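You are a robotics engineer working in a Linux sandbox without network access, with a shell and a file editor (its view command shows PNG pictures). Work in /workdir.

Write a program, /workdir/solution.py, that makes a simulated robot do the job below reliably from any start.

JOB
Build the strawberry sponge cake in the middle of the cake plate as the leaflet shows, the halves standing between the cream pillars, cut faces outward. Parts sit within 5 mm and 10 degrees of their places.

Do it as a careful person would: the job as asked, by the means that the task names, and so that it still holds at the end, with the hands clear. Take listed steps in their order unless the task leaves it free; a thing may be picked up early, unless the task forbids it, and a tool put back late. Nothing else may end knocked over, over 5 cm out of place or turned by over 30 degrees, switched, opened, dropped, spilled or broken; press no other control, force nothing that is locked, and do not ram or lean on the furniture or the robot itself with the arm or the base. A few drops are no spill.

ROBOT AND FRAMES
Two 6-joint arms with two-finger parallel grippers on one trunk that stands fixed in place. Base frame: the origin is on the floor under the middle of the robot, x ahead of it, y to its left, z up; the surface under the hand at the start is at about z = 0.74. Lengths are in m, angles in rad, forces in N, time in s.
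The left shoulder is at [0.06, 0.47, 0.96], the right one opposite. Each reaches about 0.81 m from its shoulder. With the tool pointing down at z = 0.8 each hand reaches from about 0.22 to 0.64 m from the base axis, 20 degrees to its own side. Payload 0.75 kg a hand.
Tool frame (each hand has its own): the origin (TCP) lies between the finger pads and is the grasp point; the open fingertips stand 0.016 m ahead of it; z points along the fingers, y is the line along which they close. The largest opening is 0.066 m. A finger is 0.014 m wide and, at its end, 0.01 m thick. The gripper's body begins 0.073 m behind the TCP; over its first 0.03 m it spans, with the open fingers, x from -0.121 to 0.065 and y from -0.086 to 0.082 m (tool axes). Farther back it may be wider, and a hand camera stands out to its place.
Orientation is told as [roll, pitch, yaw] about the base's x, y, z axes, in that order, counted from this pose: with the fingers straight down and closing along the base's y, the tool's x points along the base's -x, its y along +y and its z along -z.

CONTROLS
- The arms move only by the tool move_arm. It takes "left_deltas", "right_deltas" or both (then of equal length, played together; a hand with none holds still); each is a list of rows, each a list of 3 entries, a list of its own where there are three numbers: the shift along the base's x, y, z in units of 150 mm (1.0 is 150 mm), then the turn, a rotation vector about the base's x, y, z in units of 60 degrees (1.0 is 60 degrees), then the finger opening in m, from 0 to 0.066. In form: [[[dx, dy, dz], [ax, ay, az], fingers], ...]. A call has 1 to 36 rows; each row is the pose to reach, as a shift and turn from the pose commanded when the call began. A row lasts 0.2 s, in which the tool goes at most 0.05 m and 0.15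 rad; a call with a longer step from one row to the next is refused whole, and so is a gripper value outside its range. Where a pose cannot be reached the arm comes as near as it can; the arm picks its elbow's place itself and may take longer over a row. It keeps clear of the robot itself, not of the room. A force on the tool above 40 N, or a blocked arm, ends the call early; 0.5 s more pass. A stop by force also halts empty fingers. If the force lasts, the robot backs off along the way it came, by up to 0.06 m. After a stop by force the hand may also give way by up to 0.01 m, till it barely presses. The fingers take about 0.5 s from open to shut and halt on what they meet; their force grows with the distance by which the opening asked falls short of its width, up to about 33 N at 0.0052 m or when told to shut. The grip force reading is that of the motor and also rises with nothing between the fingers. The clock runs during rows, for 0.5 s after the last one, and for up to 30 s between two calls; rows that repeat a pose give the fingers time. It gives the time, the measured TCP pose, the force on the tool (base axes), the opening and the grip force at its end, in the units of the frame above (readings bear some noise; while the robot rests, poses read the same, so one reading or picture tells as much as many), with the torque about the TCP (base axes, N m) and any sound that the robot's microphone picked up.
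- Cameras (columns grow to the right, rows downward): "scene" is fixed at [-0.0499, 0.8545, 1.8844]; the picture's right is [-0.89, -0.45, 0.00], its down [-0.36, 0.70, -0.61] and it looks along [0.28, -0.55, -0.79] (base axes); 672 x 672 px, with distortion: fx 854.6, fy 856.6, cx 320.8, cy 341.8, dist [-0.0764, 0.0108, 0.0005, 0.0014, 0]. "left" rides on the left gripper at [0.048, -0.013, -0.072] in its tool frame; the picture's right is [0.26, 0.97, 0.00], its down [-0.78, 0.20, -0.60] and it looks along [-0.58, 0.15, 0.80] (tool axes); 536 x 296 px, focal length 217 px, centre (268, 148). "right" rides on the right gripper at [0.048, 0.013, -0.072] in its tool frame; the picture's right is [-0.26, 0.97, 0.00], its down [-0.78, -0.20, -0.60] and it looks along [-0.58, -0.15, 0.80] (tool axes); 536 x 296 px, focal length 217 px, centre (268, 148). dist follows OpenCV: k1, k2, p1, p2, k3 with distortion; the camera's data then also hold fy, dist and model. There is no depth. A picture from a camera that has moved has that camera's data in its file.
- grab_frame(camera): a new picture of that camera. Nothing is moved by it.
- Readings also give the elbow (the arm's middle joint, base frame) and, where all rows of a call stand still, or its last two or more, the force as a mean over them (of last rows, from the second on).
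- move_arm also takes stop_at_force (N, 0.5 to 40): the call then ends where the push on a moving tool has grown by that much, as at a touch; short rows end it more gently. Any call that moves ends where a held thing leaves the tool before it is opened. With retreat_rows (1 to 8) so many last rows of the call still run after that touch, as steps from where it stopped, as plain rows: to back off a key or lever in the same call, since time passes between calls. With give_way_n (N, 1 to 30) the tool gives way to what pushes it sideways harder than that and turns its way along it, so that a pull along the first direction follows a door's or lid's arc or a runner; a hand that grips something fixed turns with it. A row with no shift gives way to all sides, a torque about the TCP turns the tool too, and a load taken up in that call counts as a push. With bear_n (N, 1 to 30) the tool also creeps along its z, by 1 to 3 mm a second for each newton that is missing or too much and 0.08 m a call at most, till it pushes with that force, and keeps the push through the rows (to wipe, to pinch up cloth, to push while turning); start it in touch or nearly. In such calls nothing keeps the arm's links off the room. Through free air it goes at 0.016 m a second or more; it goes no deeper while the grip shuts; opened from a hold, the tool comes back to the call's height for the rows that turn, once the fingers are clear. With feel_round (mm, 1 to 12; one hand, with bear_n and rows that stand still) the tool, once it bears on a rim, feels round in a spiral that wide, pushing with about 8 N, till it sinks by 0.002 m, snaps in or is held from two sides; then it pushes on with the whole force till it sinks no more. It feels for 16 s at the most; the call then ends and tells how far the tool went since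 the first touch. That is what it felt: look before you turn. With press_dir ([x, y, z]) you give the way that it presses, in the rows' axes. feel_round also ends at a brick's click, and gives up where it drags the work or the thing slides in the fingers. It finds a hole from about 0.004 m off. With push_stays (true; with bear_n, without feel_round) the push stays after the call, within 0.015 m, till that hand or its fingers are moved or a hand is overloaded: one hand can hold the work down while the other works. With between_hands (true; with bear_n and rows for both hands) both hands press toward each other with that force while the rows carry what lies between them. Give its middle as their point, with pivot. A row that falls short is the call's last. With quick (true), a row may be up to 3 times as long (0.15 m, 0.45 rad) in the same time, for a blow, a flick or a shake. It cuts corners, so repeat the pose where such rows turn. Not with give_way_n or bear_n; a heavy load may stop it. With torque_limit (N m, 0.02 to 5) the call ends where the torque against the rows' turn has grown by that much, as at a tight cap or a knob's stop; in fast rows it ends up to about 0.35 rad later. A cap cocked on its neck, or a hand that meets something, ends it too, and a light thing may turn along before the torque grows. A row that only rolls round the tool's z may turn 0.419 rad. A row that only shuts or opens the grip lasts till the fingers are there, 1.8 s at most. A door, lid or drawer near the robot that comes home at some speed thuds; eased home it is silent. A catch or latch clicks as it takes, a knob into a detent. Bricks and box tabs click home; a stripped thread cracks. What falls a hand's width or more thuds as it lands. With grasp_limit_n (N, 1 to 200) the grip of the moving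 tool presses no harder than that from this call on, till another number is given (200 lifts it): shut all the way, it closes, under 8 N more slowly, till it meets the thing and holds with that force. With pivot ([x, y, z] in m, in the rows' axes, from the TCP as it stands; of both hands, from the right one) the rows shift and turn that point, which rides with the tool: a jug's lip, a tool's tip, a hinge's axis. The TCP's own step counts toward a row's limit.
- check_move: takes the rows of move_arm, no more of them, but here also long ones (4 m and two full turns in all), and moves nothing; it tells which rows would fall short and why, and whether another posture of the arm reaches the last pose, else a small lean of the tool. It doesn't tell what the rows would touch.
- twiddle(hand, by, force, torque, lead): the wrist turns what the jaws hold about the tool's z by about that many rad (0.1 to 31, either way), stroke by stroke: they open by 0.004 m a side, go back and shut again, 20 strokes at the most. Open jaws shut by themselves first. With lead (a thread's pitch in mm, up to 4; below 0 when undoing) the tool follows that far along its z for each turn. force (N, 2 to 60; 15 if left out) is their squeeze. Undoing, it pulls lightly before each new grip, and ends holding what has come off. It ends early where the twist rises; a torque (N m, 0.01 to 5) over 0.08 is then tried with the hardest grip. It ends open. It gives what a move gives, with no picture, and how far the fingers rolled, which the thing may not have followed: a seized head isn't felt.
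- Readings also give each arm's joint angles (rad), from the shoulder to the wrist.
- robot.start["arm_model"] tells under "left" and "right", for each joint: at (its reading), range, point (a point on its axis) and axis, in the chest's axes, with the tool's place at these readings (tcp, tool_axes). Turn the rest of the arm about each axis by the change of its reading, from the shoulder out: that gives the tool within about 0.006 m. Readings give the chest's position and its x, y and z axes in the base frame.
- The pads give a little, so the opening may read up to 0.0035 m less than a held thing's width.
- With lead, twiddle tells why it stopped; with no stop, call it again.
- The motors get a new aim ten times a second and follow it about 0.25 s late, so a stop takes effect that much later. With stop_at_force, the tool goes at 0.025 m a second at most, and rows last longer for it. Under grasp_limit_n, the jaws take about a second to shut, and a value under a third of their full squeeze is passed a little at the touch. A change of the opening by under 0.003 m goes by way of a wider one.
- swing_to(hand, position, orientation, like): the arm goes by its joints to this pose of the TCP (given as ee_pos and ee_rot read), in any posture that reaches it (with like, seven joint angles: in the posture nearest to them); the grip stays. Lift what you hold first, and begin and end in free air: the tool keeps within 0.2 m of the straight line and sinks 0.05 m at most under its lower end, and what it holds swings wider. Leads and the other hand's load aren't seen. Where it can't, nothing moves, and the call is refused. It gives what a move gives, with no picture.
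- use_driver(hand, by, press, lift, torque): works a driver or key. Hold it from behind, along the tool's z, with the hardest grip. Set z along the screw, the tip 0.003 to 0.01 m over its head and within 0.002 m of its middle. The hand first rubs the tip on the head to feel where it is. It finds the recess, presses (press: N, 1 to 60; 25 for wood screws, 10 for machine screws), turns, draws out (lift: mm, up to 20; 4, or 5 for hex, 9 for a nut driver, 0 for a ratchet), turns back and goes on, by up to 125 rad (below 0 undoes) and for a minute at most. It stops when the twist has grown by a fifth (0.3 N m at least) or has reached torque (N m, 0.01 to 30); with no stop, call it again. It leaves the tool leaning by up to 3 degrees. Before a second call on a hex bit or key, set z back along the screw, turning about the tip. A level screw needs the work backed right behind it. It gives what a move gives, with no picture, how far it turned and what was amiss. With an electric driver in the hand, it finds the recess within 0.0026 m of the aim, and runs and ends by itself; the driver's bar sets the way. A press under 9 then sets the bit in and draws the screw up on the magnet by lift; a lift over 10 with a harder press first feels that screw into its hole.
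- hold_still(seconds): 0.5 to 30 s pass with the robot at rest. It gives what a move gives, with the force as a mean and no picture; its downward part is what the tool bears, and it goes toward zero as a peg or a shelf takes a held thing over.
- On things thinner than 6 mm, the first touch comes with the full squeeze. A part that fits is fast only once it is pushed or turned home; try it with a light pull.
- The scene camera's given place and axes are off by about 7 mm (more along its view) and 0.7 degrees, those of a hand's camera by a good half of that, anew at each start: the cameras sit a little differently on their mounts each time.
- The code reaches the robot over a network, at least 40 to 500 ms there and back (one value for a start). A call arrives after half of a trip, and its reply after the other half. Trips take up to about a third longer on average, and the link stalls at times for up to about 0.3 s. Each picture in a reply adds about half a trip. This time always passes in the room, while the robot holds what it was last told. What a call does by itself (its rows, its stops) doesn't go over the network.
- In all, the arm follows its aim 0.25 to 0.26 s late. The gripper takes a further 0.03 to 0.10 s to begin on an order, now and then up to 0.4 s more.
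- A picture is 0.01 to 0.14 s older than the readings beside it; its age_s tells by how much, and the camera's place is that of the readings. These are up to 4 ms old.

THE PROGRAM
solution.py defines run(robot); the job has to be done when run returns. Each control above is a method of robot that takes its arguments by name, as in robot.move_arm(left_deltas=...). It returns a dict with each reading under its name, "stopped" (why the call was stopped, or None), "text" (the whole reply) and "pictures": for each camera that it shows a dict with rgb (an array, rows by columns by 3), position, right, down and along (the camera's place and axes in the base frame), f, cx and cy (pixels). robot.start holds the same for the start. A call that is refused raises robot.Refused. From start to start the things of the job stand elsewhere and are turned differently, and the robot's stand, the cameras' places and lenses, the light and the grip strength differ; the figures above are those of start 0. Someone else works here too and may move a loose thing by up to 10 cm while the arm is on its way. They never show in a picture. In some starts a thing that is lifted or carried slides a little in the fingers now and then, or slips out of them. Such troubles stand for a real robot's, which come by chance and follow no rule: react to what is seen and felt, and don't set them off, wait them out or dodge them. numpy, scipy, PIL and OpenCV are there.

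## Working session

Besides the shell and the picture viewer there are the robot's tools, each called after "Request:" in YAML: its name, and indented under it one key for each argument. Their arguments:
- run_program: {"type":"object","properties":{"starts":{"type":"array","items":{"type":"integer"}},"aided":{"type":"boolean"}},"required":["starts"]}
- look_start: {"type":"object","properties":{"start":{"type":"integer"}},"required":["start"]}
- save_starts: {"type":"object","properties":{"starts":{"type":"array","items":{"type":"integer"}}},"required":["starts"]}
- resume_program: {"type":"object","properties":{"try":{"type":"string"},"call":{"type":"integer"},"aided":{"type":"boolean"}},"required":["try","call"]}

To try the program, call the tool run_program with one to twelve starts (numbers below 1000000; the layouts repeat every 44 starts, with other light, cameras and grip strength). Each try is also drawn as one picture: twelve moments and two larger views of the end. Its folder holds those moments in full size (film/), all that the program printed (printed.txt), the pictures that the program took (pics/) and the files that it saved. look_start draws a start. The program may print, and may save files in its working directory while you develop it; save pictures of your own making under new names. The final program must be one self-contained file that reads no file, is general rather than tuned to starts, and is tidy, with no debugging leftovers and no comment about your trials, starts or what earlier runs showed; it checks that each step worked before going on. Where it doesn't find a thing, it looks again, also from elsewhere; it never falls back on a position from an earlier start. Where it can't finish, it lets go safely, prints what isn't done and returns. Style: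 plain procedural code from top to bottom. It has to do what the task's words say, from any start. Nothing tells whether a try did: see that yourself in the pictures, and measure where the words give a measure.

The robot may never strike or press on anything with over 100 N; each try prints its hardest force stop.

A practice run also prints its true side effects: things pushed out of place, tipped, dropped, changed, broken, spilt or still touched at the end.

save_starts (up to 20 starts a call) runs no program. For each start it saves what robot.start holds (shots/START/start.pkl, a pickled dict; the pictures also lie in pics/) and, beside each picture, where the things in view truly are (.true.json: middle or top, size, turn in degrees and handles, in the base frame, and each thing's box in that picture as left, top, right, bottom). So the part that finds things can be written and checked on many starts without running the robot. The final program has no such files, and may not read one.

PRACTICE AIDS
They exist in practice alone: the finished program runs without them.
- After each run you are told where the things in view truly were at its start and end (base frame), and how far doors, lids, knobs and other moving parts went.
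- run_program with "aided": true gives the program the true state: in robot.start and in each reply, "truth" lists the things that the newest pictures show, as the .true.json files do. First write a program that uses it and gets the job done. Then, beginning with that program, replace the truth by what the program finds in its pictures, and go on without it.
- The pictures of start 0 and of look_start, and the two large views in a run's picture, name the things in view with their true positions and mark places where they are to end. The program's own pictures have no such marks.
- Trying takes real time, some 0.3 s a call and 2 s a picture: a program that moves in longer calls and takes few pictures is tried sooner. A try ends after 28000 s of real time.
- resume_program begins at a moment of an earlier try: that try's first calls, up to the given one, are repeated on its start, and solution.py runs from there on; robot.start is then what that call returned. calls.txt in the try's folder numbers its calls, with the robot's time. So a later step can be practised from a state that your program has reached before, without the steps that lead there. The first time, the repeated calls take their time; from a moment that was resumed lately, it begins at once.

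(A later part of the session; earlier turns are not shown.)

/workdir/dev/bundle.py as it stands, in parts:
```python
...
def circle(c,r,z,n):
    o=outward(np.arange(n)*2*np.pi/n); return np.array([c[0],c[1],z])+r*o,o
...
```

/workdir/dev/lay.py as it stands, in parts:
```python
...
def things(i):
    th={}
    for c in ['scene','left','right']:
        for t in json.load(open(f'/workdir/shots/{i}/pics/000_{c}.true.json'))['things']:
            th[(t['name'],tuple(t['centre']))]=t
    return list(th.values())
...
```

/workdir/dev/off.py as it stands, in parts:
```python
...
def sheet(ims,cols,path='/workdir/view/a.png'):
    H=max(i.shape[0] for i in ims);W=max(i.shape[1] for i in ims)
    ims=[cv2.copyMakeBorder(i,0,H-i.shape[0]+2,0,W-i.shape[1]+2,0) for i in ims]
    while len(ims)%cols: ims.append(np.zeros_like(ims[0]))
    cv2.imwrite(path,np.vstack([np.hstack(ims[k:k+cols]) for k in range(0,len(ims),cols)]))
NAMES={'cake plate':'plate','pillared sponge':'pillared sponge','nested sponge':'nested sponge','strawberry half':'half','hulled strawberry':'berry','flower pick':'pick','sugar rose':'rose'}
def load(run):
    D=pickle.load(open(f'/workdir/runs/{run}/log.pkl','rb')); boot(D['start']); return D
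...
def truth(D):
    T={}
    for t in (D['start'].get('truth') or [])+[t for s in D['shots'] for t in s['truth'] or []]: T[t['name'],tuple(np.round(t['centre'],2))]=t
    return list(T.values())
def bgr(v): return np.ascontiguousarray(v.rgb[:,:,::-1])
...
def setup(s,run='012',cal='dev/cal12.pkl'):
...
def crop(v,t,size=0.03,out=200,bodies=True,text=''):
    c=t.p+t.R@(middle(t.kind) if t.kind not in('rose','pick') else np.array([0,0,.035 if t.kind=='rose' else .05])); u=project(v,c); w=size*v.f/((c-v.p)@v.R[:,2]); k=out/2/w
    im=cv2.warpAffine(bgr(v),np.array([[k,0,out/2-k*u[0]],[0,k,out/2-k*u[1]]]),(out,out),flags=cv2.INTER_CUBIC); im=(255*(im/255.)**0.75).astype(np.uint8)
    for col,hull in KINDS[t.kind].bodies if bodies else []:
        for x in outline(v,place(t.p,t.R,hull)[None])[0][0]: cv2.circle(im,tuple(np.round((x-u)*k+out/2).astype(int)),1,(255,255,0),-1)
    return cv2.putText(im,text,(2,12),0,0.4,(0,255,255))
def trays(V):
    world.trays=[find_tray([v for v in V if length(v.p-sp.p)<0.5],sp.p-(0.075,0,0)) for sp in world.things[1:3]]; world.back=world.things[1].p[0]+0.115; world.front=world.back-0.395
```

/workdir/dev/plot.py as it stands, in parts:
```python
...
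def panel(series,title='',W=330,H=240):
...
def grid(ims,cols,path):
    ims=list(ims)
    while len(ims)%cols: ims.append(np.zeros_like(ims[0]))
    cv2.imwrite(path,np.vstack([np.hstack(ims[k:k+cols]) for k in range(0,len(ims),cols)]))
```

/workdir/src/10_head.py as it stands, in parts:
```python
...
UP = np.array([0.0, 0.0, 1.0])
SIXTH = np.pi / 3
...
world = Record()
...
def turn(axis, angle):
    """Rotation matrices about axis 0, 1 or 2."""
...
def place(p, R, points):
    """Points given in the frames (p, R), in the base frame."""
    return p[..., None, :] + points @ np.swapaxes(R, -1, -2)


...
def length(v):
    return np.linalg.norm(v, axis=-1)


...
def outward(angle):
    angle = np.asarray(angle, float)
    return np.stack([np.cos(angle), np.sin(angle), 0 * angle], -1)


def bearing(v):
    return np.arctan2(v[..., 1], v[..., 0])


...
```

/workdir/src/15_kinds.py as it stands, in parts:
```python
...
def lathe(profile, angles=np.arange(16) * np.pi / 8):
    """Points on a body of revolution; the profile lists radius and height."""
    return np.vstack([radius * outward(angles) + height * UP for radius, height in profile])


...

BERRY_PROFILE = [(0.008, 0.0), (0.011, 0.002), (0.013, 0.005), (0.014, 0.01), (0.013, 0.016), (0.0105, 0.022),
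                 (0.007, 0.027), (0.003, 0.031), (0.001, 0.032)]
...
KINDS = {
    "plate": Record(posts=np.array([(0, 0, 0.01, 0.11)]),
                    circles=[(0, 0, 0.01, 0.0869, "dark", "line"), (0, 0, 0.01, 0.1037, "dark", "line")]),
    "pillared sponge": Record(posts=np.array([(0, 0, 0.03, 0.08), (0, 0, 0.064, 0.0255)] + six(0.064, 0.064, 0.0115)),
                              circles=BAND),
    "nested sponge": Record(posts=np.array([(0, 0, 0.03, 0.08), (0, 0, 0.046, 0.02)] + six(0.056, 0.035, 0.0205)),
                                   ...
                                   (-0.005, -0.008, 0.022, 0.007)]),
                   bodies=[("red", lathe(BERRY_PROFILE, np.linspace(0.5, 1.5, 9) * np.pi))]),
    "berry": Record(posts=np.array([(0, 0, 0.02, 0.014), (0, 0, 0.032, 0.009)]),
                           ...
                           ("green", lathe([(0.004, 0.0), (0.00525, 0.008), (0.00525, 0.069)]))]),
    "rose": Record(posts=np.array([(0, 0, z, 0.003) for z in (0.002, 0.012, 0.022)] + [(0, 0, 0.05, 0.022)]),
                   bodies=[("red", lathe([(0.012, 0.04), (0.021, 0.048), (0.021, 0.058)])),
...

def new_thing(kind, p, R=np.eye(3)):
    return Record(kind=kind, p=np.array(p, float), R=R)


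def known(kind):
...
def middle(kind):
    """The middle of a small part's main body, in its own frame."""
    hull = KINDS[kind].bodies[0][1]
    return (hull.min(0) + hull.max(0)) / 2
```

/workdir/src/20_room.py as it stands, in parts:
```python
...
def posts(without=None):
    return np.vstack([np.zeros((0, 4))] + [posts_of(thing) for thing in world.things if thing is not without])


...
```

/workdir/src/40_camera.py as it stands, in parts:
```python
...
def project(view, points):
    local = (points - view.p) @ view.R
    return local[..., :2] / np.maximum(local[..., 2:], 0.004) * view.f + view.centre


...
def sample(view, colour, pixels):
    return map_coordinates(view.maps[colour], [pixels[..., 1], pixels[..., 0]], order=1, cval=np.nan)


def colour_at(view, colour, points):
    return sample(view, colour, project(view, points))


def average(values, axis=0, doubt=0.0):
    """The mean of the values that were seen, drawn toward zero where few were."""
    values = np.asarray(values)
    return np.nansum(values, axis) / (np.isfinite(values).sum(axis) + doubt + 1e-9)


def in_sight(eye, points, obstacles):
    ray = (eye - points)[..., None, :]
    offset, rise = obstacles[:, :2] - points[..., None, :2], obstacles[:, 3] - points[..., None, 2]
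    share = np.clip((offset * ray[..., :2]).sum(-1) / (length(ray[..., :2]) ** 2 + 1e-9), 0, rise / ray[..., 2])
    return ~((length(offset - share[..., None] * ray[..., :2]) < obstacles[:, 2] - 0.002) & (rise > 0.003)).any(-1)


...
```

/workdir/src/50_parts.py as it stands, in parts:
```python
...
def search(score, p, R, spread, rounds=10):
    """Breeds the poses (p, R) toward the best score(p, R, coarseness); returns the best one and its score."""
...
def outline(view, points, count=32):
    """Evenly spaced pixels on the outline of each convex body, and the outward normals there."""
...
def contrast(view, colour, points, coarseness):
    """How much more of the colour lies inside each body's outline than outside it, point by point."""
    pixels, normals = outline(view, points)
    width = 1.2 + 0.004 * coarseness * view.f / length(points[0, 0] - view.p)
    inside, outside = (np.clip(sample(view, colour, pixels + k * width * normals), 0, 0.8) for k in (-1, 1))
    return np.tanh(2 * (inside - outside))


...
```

View /workdir/view/a.png

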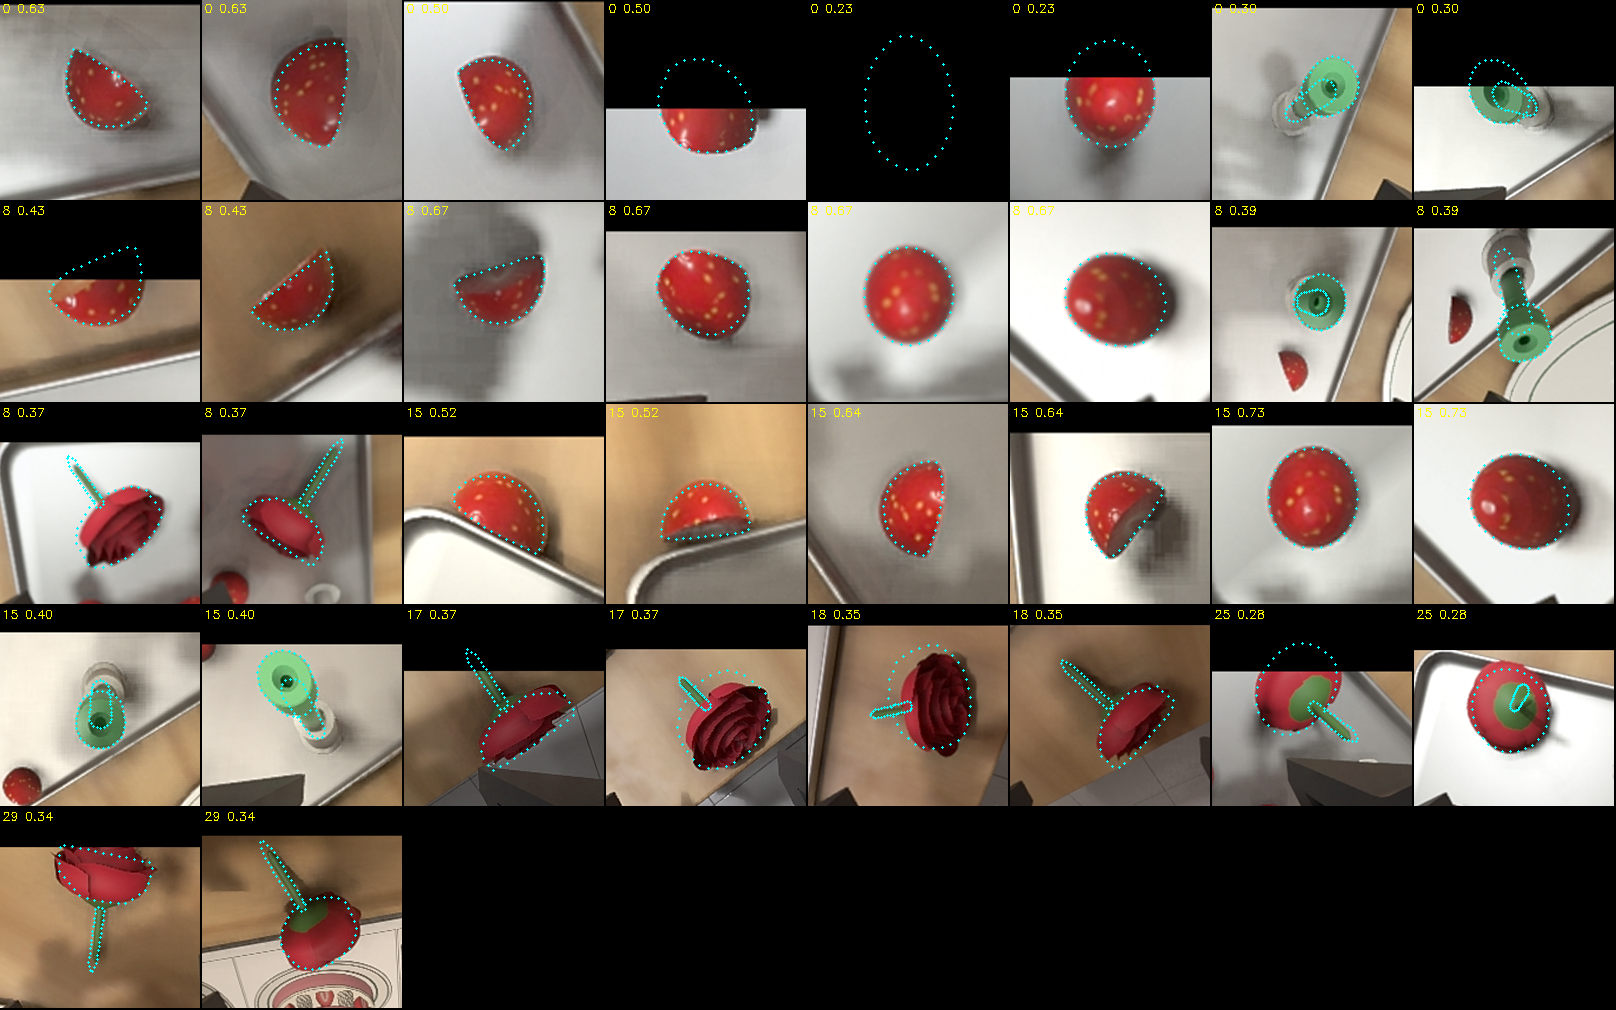

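```bash
cd /workdir && cat > /tmp/t11.py <<'E'
exec(open('/workdir/dev/off.py').read())
from scipy.optimize import minimize
DATA=pickle.load(open('/tmp/parts.pkl','rb'))
def sc(bodies,w,p,R,co=0.0): return np.mean([np.nan_to_num(contrast(v,c,place(p,R,h),co)).mean(-1) for v in w for c,h in bodies],0)
def refine(bodies,w,t,free,co):
    m=middle(t.kind); B=[(c,h-m) for c,h in bodies]
    p,R,s=search(lambda p,R,c:sc(B,w,p,R,co),np.tile(t.p+t.R@m,(20,1,1))[:,0],np.tile(t.R,(20,1,1)),free*([0.0012]*3+[0.08]*3),8); t.p,t.R=p-R@m,R; return s
def run(kinds,make,x,step,free,its=4):
    D=[d for d in DATA if d[1] in kinds and d[3].score>0.27]
    for it in range(its):
        co=0.2 if it<2 else 0.0
        s=np.mean([refine(make(x,d[1]),d[2],d[3],free,co) for d in D])
        f=lambda x:np.mean([sc(make(x,d[1]),d[2],d[3].p[None],d[3].R[None],co)[0] for d in D])
        b=f(x)
        for rep in range(2):
          for i in range(len(x)):
            for dl in (step,-step):
                y=x.copy(); y[i]+=dl/(1+it/2); v=f(y)
                if v>b: x,b=y,v; break
        print(round(s,3),round(b,3),x.round(1))
    return D
Z=[0,2,5,10,16,22,27,30.5,32]
def mb(x,k):
    pr=list(zip(x[:9]*1e-3,np.array(Z)*1e-3))
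    if k=='berry': return [('red',lathe(pr))]
    h=lathe(pr,np.linspace(.5,1.5,9)*np.pi)*[x[9]/14,x[10]/14,1]; return [('red',h)]
np.set_printoptions(precision=1)
run(('half','berry'),mb,np.array([8,11,13,14,13,10.5,7,3.5,1,14,14.]),0.5,np.array([1,1,0,0,0,1]))
def mr(x,k): x=x*1e-3; return [('red',lathe([(x[0],x[1]),(x[2],x[3]),(x[4],x[5]),(x[6],x[7])])),('green',lathe([(0.0005,0),(x[8],x[9]),(x[8],x[10])]))]
D=run(('rose',),mr,np.array([10,39,18,45,21,53,14,57,2.25,5,35.]),0.8,np.ones(6),6)
for d in D: print(np.degrees(np.arccos(d[3].R[2,2])),d[3].p*1e3)
KINDS['rose'].bodies=None
E
time python3 /tmp/t11.py; python3 - <<'E'
exec(open('/workdir/dev/off.py').read())
for s in (0,3,7,8,12,14,15,17,18,25,28,29):
    D=load(f'012_start{s}'); print(s,[(t['name'],t['centre'],t['yaw'],t['tilt'],t['foot_top_z'],t['size']) for t in truth(D) if t['name'] not in NAMES or 'rose' in t['name']])
E
```

```text
0.737 0.743 [ 9.  11.5 13.  14.  12.5 10.5  7.   3.5  1.5 14.5 14. ]
0.748 0.749 [ 9.3 11.8 13.  14.  12.5 10.5  7.   3.5  1.5 14.8 14. ]
0.624 0.636 [ 9.6 12.3 13.5 13.8 12.5 10.2  7.2  4.   2.  15.3 14. ]
0.648 0.648 [ 9.6 12.3 13.5 13.8 12.5 10.2  7.2  4.   2.4 15.3 14. ]
0.498 0.527 [11.6 39.  18.8 45.8 21.8 54.6 14.8 57.   2.2  5.  33.4]
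0.559 0.573 [12.7 38.5 19.3 46.9 21.8 54.6 13.7 57.5  1.7  3.9 33.9]
0.446 0.448 [12.7 38.5 19.3 46.9 21.8 54.6 12.9 57.9  1.7  3.5 33.5]
0.451 0.452 [12.7 38.5 19.3 47.2 21.8 54.6 12.3 58.3  1.7  3.5 33.5]
0.452 0.453 [12.4 38.5 19.3 47.2 21.8 54.6 11.8 58.3  1.7  3.5 33.8]
0.454 0.456 [12.6 38.5 19.6 47.4 21.8 54.6 11.3 58.5  1.7  3.8 33.8]
55.22127799163715 [ 361.6 -244.6  742.5]
54.40644212027931 [ 490.1 -582.9  738.1]
54.16335744848043 [ 391.9 -507.2  738.5]
156.37192197840025 [ 528.9 -138.7  803.8]
59.78583420075198 [ 661.7 -120.4  737.8]
0 []
3 []
7 [('sugar rose', [0.383, -0.428, 0.764], -25.0, 87, [0.734, 0.794], [0.042, 0.042, 0.058])]
8 [('sugar rose', [0.379, -0.267, 0.757], 44.0, 64, [0.722, 0.793], [0.042, 0.042, 0.058]), ('topping tray', [0.493, -0.37, 0.757], -89.0, 0, [0.74, 0.774], [0.28, 0.34, 0.034]), ('cake leaflet', [0.792, -0.09, 0.873], -90.0, 0, [0.74, 1.005], [0.42, 0.193, 0.265])]
12 []
14 []
15 [('sugar rose', [0.49, 0.025, 0.759], 30.0, 87, [0.728, 0.79], [0.042, 0.042, 0.058])]
17 [('sugar rose', [0.495, -0.603, 0.753], 176.0, 64, [0.718, 0.789], [0.042, 0.042, 0.058])]
18 [('sugar rose', [0.397, -0.534, 0.753], -164.0, 64, [0.718, 0.789], [0.042, 0.042, 0.058])]
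25 [('sugar rose', [0.515, -0.135, 0.772], -65.0, 151, [0.732, 0.812], [0.042, 0.042, 0.058])]
28 []
29 [('sugar rose', [0.691, -0.106, 0.753], -78.0, 64, [0.718, 0.789], [0.042, 0.042, 0.058])]
real	0m32.841s
user	0m32.681s
sys	0m0.334s
```

```bash
cd /workdir && cat > /tmp/t12.py <<'E'
exec(open('/workdir/dev/off.py').read())
R_=[]
for s in (7,8,15,17,18,25,29):
    D,T,A=setup(s); g=[t for t in T if t['kind']=='rose'][0]
    w=sorted([v for v in A if np.isfinite(colour_at(v,'red',g['c'][None])[0]) and in_sight(v.p,g['c'],posts())],key=lambda v:length(v.p-g['c']))[:4]
    R_.append([s,g,w,None])
def mr(x): x=x*1e-3; return [('red',lathe([(x[0],x[1]),(x[2],x[3]),(x[4],x[5]),(x[6],x[7])])),('green',lathe([(0.0005,x[11]),(x[8],x[9]),(x[8],x[10])]))]
def sc(B,w,p,R,co): return np.mean([np.nan_to_num(contrast(v,c,place(p,R,h-0.029*UP),co)).mean(-1) for v in w for c,h in B],0)
x=np.array([12,38.5,19,46,21,53,12,58,2,4,34,0.])
for it in range(6):
    co=0.3 if it<3 else 0.0
    for r in R_:
        s,g,w,_=r; R=turn(2,np.arange(120)*np.pi/60)@turn(1,np.radians(g['tilt']))
        r[3]=search(lambda p,R,c:sc(mr(x),w,p,R,max(c,co))-20*length(p-g['c']),np.tile(g['c'],(120,1)),R,np.array([.001,.001,.0005,0,0,.1]),8)
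    f=lambda x:np.mean([sc(mr(x),r[2],r[3][0][None],r[3][1][None],co)[0] for r in R_]); b=f(x)
    for rep in range(3):
        for i in range(len(x)):
            for dl in (1,-1):
                y=x.copy(); y[i]+=dl/(1+it/2); v=f(y)
                if v>b: x,b=y,v; break
    print(round(b,3),x.round(1))
KINDS['rose'].bodies=mr(x); ims=[]
for s,g,w,(p,R,b) in R_:
    t=new_thing('rose',p-0.029*R[:,2],R); ims+=[crop(v,t,0.045,text=f"{s} t{g['tilt']} {b:.2f} {length(v.p-p):.2f}") for v in w]; print(s,g['yaw'],np.degrees(bearing(R[:,2])).round(),(p-g['c'])*1e3)
sheet(ims,8)
E
python3 /tmp/t12.py
```

```text
0.551 [15.  36.5 22.  43.  23.  51.  12.  58.   2.   4.  34.   3. ]
0.632 [16.3 36.5 20.7 41.  23.7 50.3 12.  58.   2.   3.3 32.7  2.3]
0.635 [16.8 36.5 21.2 41.5 23.7 50.3 11.5 58.   2.   3.3 32.7  2.3]
0.525 [17.2 36.5 21.2 41.5 23.7 50.3 11.5 58.   2.   4.1 31.5  1.9]
0.528 [17.2 36.5 21.2 41.5 23.7 50.3 11.5 58.   2.   4.1 30.5  1.9]
0.531 [16.9 36.2 21.2 41.5 24.  50.6 10.9 58.   2.   4.1 29.6  1.6]
7 -25.0 63.0 [-0.76 -0.23  0.07]
8 44.0 -53.0 [-0.31  0.93 -0.23]
15 30.0 -58.0 [-0.49 -0.08  0.27]
17 176.0 -88.0 [-0.15 -0.05  0.  ]
18 -164.0 -67.0 [-0.26  0.24  0.07]
25 -65.0 161.0 [ 0.08  0.01 -0.03]
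29 -78.0 18.0 [-0.3   0.4  -0.06]
```

View /workdir/view/a.png

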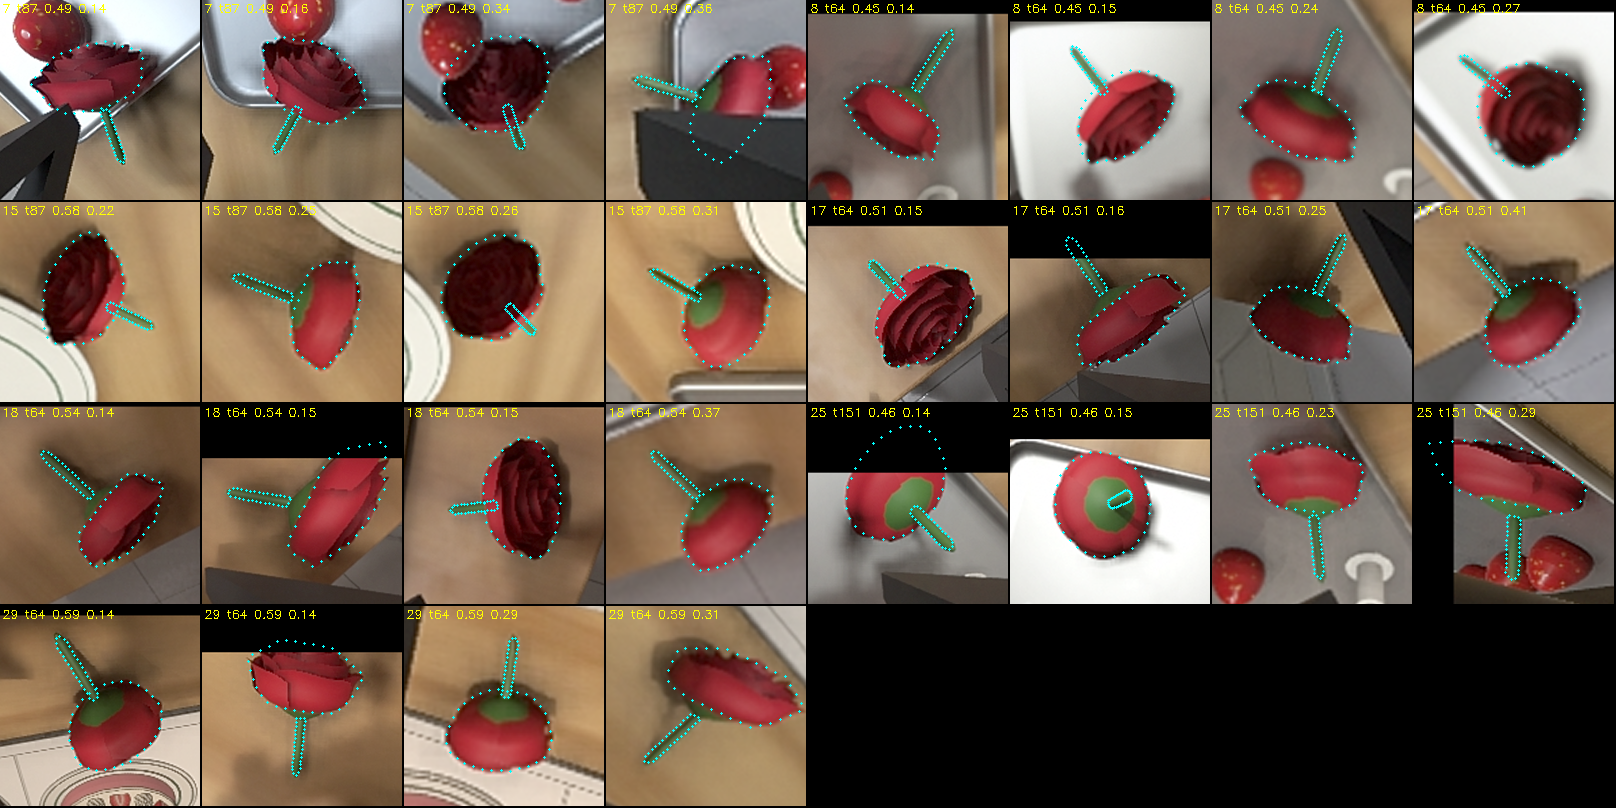

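```bash
cd /workdir && python3 - <<'E'
s=open('src/15_kinds.py').read()
a=s.index('BERRY_PROFILE = '); b=s.index('BAND =')
s=s[:a]+'''BERRY_PROFILE = [(0.0094, 0.0), (0.012, 0.002), (0.0134, 0.005), (0.014, 0.01), (0.0126, 0.016), (0.0103, 0.022),
                 (0.0071, 0.027), (0.0039, 0.0305), (0.002, 0.032)]
PILLAR = lathe([(0.0115, 0.03), (0.0115, 0.058), (0.007, 0.064)])
'''+s[b:]
s=s.replace('''np.linspace(0.5, 1.5, 9) * np.pi))]),''','''np.linspace(0.5, 1.5, 9) * np.pi) * (1.1, 1, 1))]),''')
a=s.index('    "rose": Record('); b=s.index('}\n\n\ndef new_thing')
s=s[:a]+'''    "rose": Record(posts=np.array([(0, 0, z, 0.003) for z in (0.002, 0.01, 0.018, 0.026)] + [(0, 0, 0.046, 0.021)]),
                   bodies=[("red", lathe([(0.017, 0.0362), (0.0212, 0.0415), (0.0238, 0.0506), (0.011, 0.058)])),
                           ("green", lathe([(0.0005, 0.001), (0.002, 0.004), (0.002, 0.03)]))]),
'''+s[b:]
open('src/15_kinds.py','w').write(s)
E
cat > /tmp/t13.py <<'E'
exec(open('/workdir/dev/off.py').read())
sys.path.insert(0,'dev'); from plot import *
ims=[];P=[]
def pillar_scores(views,sponge,yaws,PIL):
    centres=sponge.p+0.064*outward(yaws[:,None]+np.arange(6)*SIXTH); out=[]
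    for view in views:
        pixels,normals=outline(view,centres.reshape(-1,1,3)+PIL,48)
        step=np.abs(sample(view,'dark',pixels+1.2*normals)-sample(view,'dark',pixels-1.2*normals))
        out.append(np.minimum(step,0.25).reshape(len(yaws),-1))
    return average(np.hstack(out),1)
for s in (0,3,7,8,12,14,15,17,18,25,28,29):
    D,T,A=setup(s); g=[t for t in T if t['kind']=='pillared sponge'][0]; S=world.things[1]; W=[v for v in A if v.tag=='pillared sponge']
    yaws=np.radians(np.arange(-30,30,0.5))+g['a']+np.radians(30)
    sc=[pillar_scores(w,S,yaws,PILLAR) for w in (W,W[:1],W[1:],[v for v in A if v.tag=='over' and length(v.p-S.p)<0.42])]
    print(s,[float(np.arange(-30,30,0.5)[gaussian_filter1d(x,2,mode='wrap').argmax()]) for x in sc])
    P.append(panel([(np.arange(-30,30,0.5),x) for x in sc],str(s),268,150))
    if s in(0,14,18):
        for v in W:
            im=bgr(v)
            for x in outline(v,(S.p+0.064*outward(g['a']+np.radians(30)+np.arange(6)*SIXTH))[:,None]+PILLAR)[0].reshape(-1,2): cv2.circle(im,tuple(np.round(x).astype(int)),0,(255,0,0),-1)
            ims.append(im)
grid(P,6,'view/b.png'); sheet(ims+[cv2.imread('view/b.png')[:296,k*536:(k+1)*536] for k in range(3)],3)
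E
python3 /tmp/t13.py
```

```text
0 [-0.5, 0.0, -1.0, 0.0]
3 [0.0, 0.0, -2.0, 0.0]
7 [0.0, 0.0, 0.0, 0.0]
8 [-0.5, 0.0, -1.0, 0.5]
12 [0.0, 0.5, 0.0, 0.0]
14 [-0.5, 1.0, -1.0, 0.0]
15 [0.5, 0.5, 0.5, 0.5]
17 [0.0, 0.0, 0.0, 0.0]
18 [0.0, -0.5, 0.5, 0.0]
25 [0.0, 0.0, 0.5, 0.0]
28 [0.0, 0.0, 0.0, 0.0]
29 [-0.5, 0.0, -1.0, 0.0]
```

View /workdir/view/a.png

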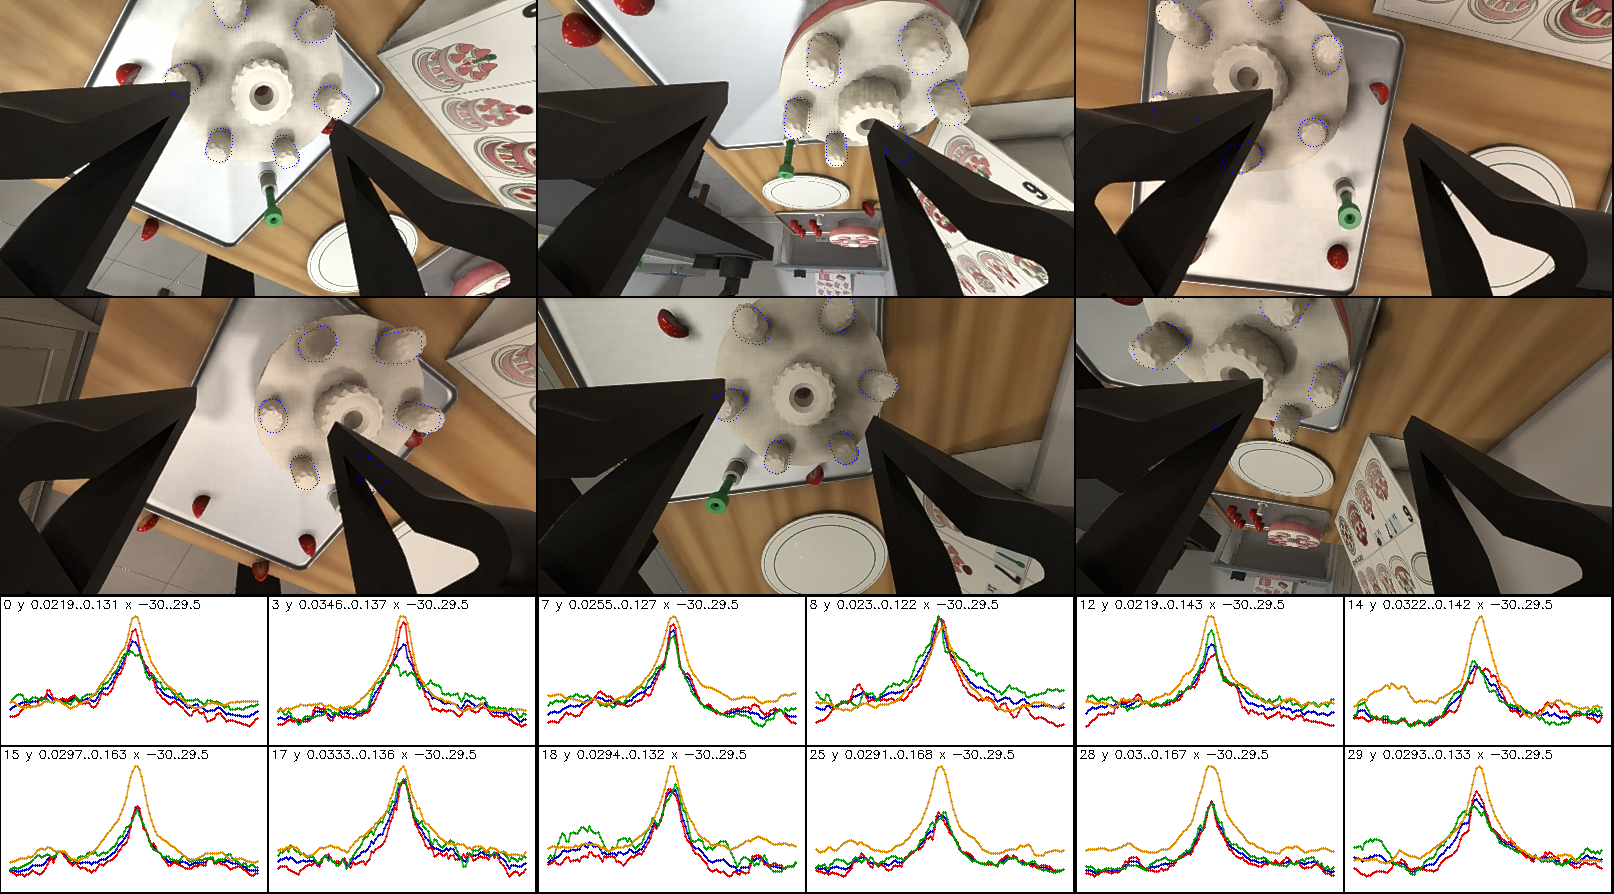

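```bash
cd /workdir && cat > /tmp/t14.py <<'E'
exec(open('/workdir/dev/off.py').read())
ims=[]
for s in (0,8,17,29):
    D,T,A=setup(s); trays([v for v in A if v.tag=='over'])
    for tr,sg in zip(world.trays,(1,-1)):
        c=tr.p+tr.R@np.array([-0.026,-0.099*sg,0]); c[2]=0.774
        W=sorted([v for v in A if np.isfinite(colour_at(v,'red',c[None])[0]) and in_sight(v.p,c,posts())],key=lambda v:length(v.p-c))[:2]
        for v in W:
            u=project(v,c); k=100/(0.05*v.f/((c-v.p)@v.R[:,2])); im=cv2.warpAffine(bgr(v),np.array([[k,0,100-k*u[0]],[0,k,100-k*u[1]]]),(200,200),flags=cv2.INTER_CUBIC)
            for r,z in ((0.0113,0),(0.016,-0.028)):
                for x in project(v,c+z*UP+r*outward(np.arange(16)*np.pi/8)): cv2.circle(im,tuple(np.round((x-u)*k+100).astype(int)),1,(255,0,0),-1)
            ims.append(im)
sheet(ims,8)
E
python3 /tmp/t14.py
```

```text
(no output)
```

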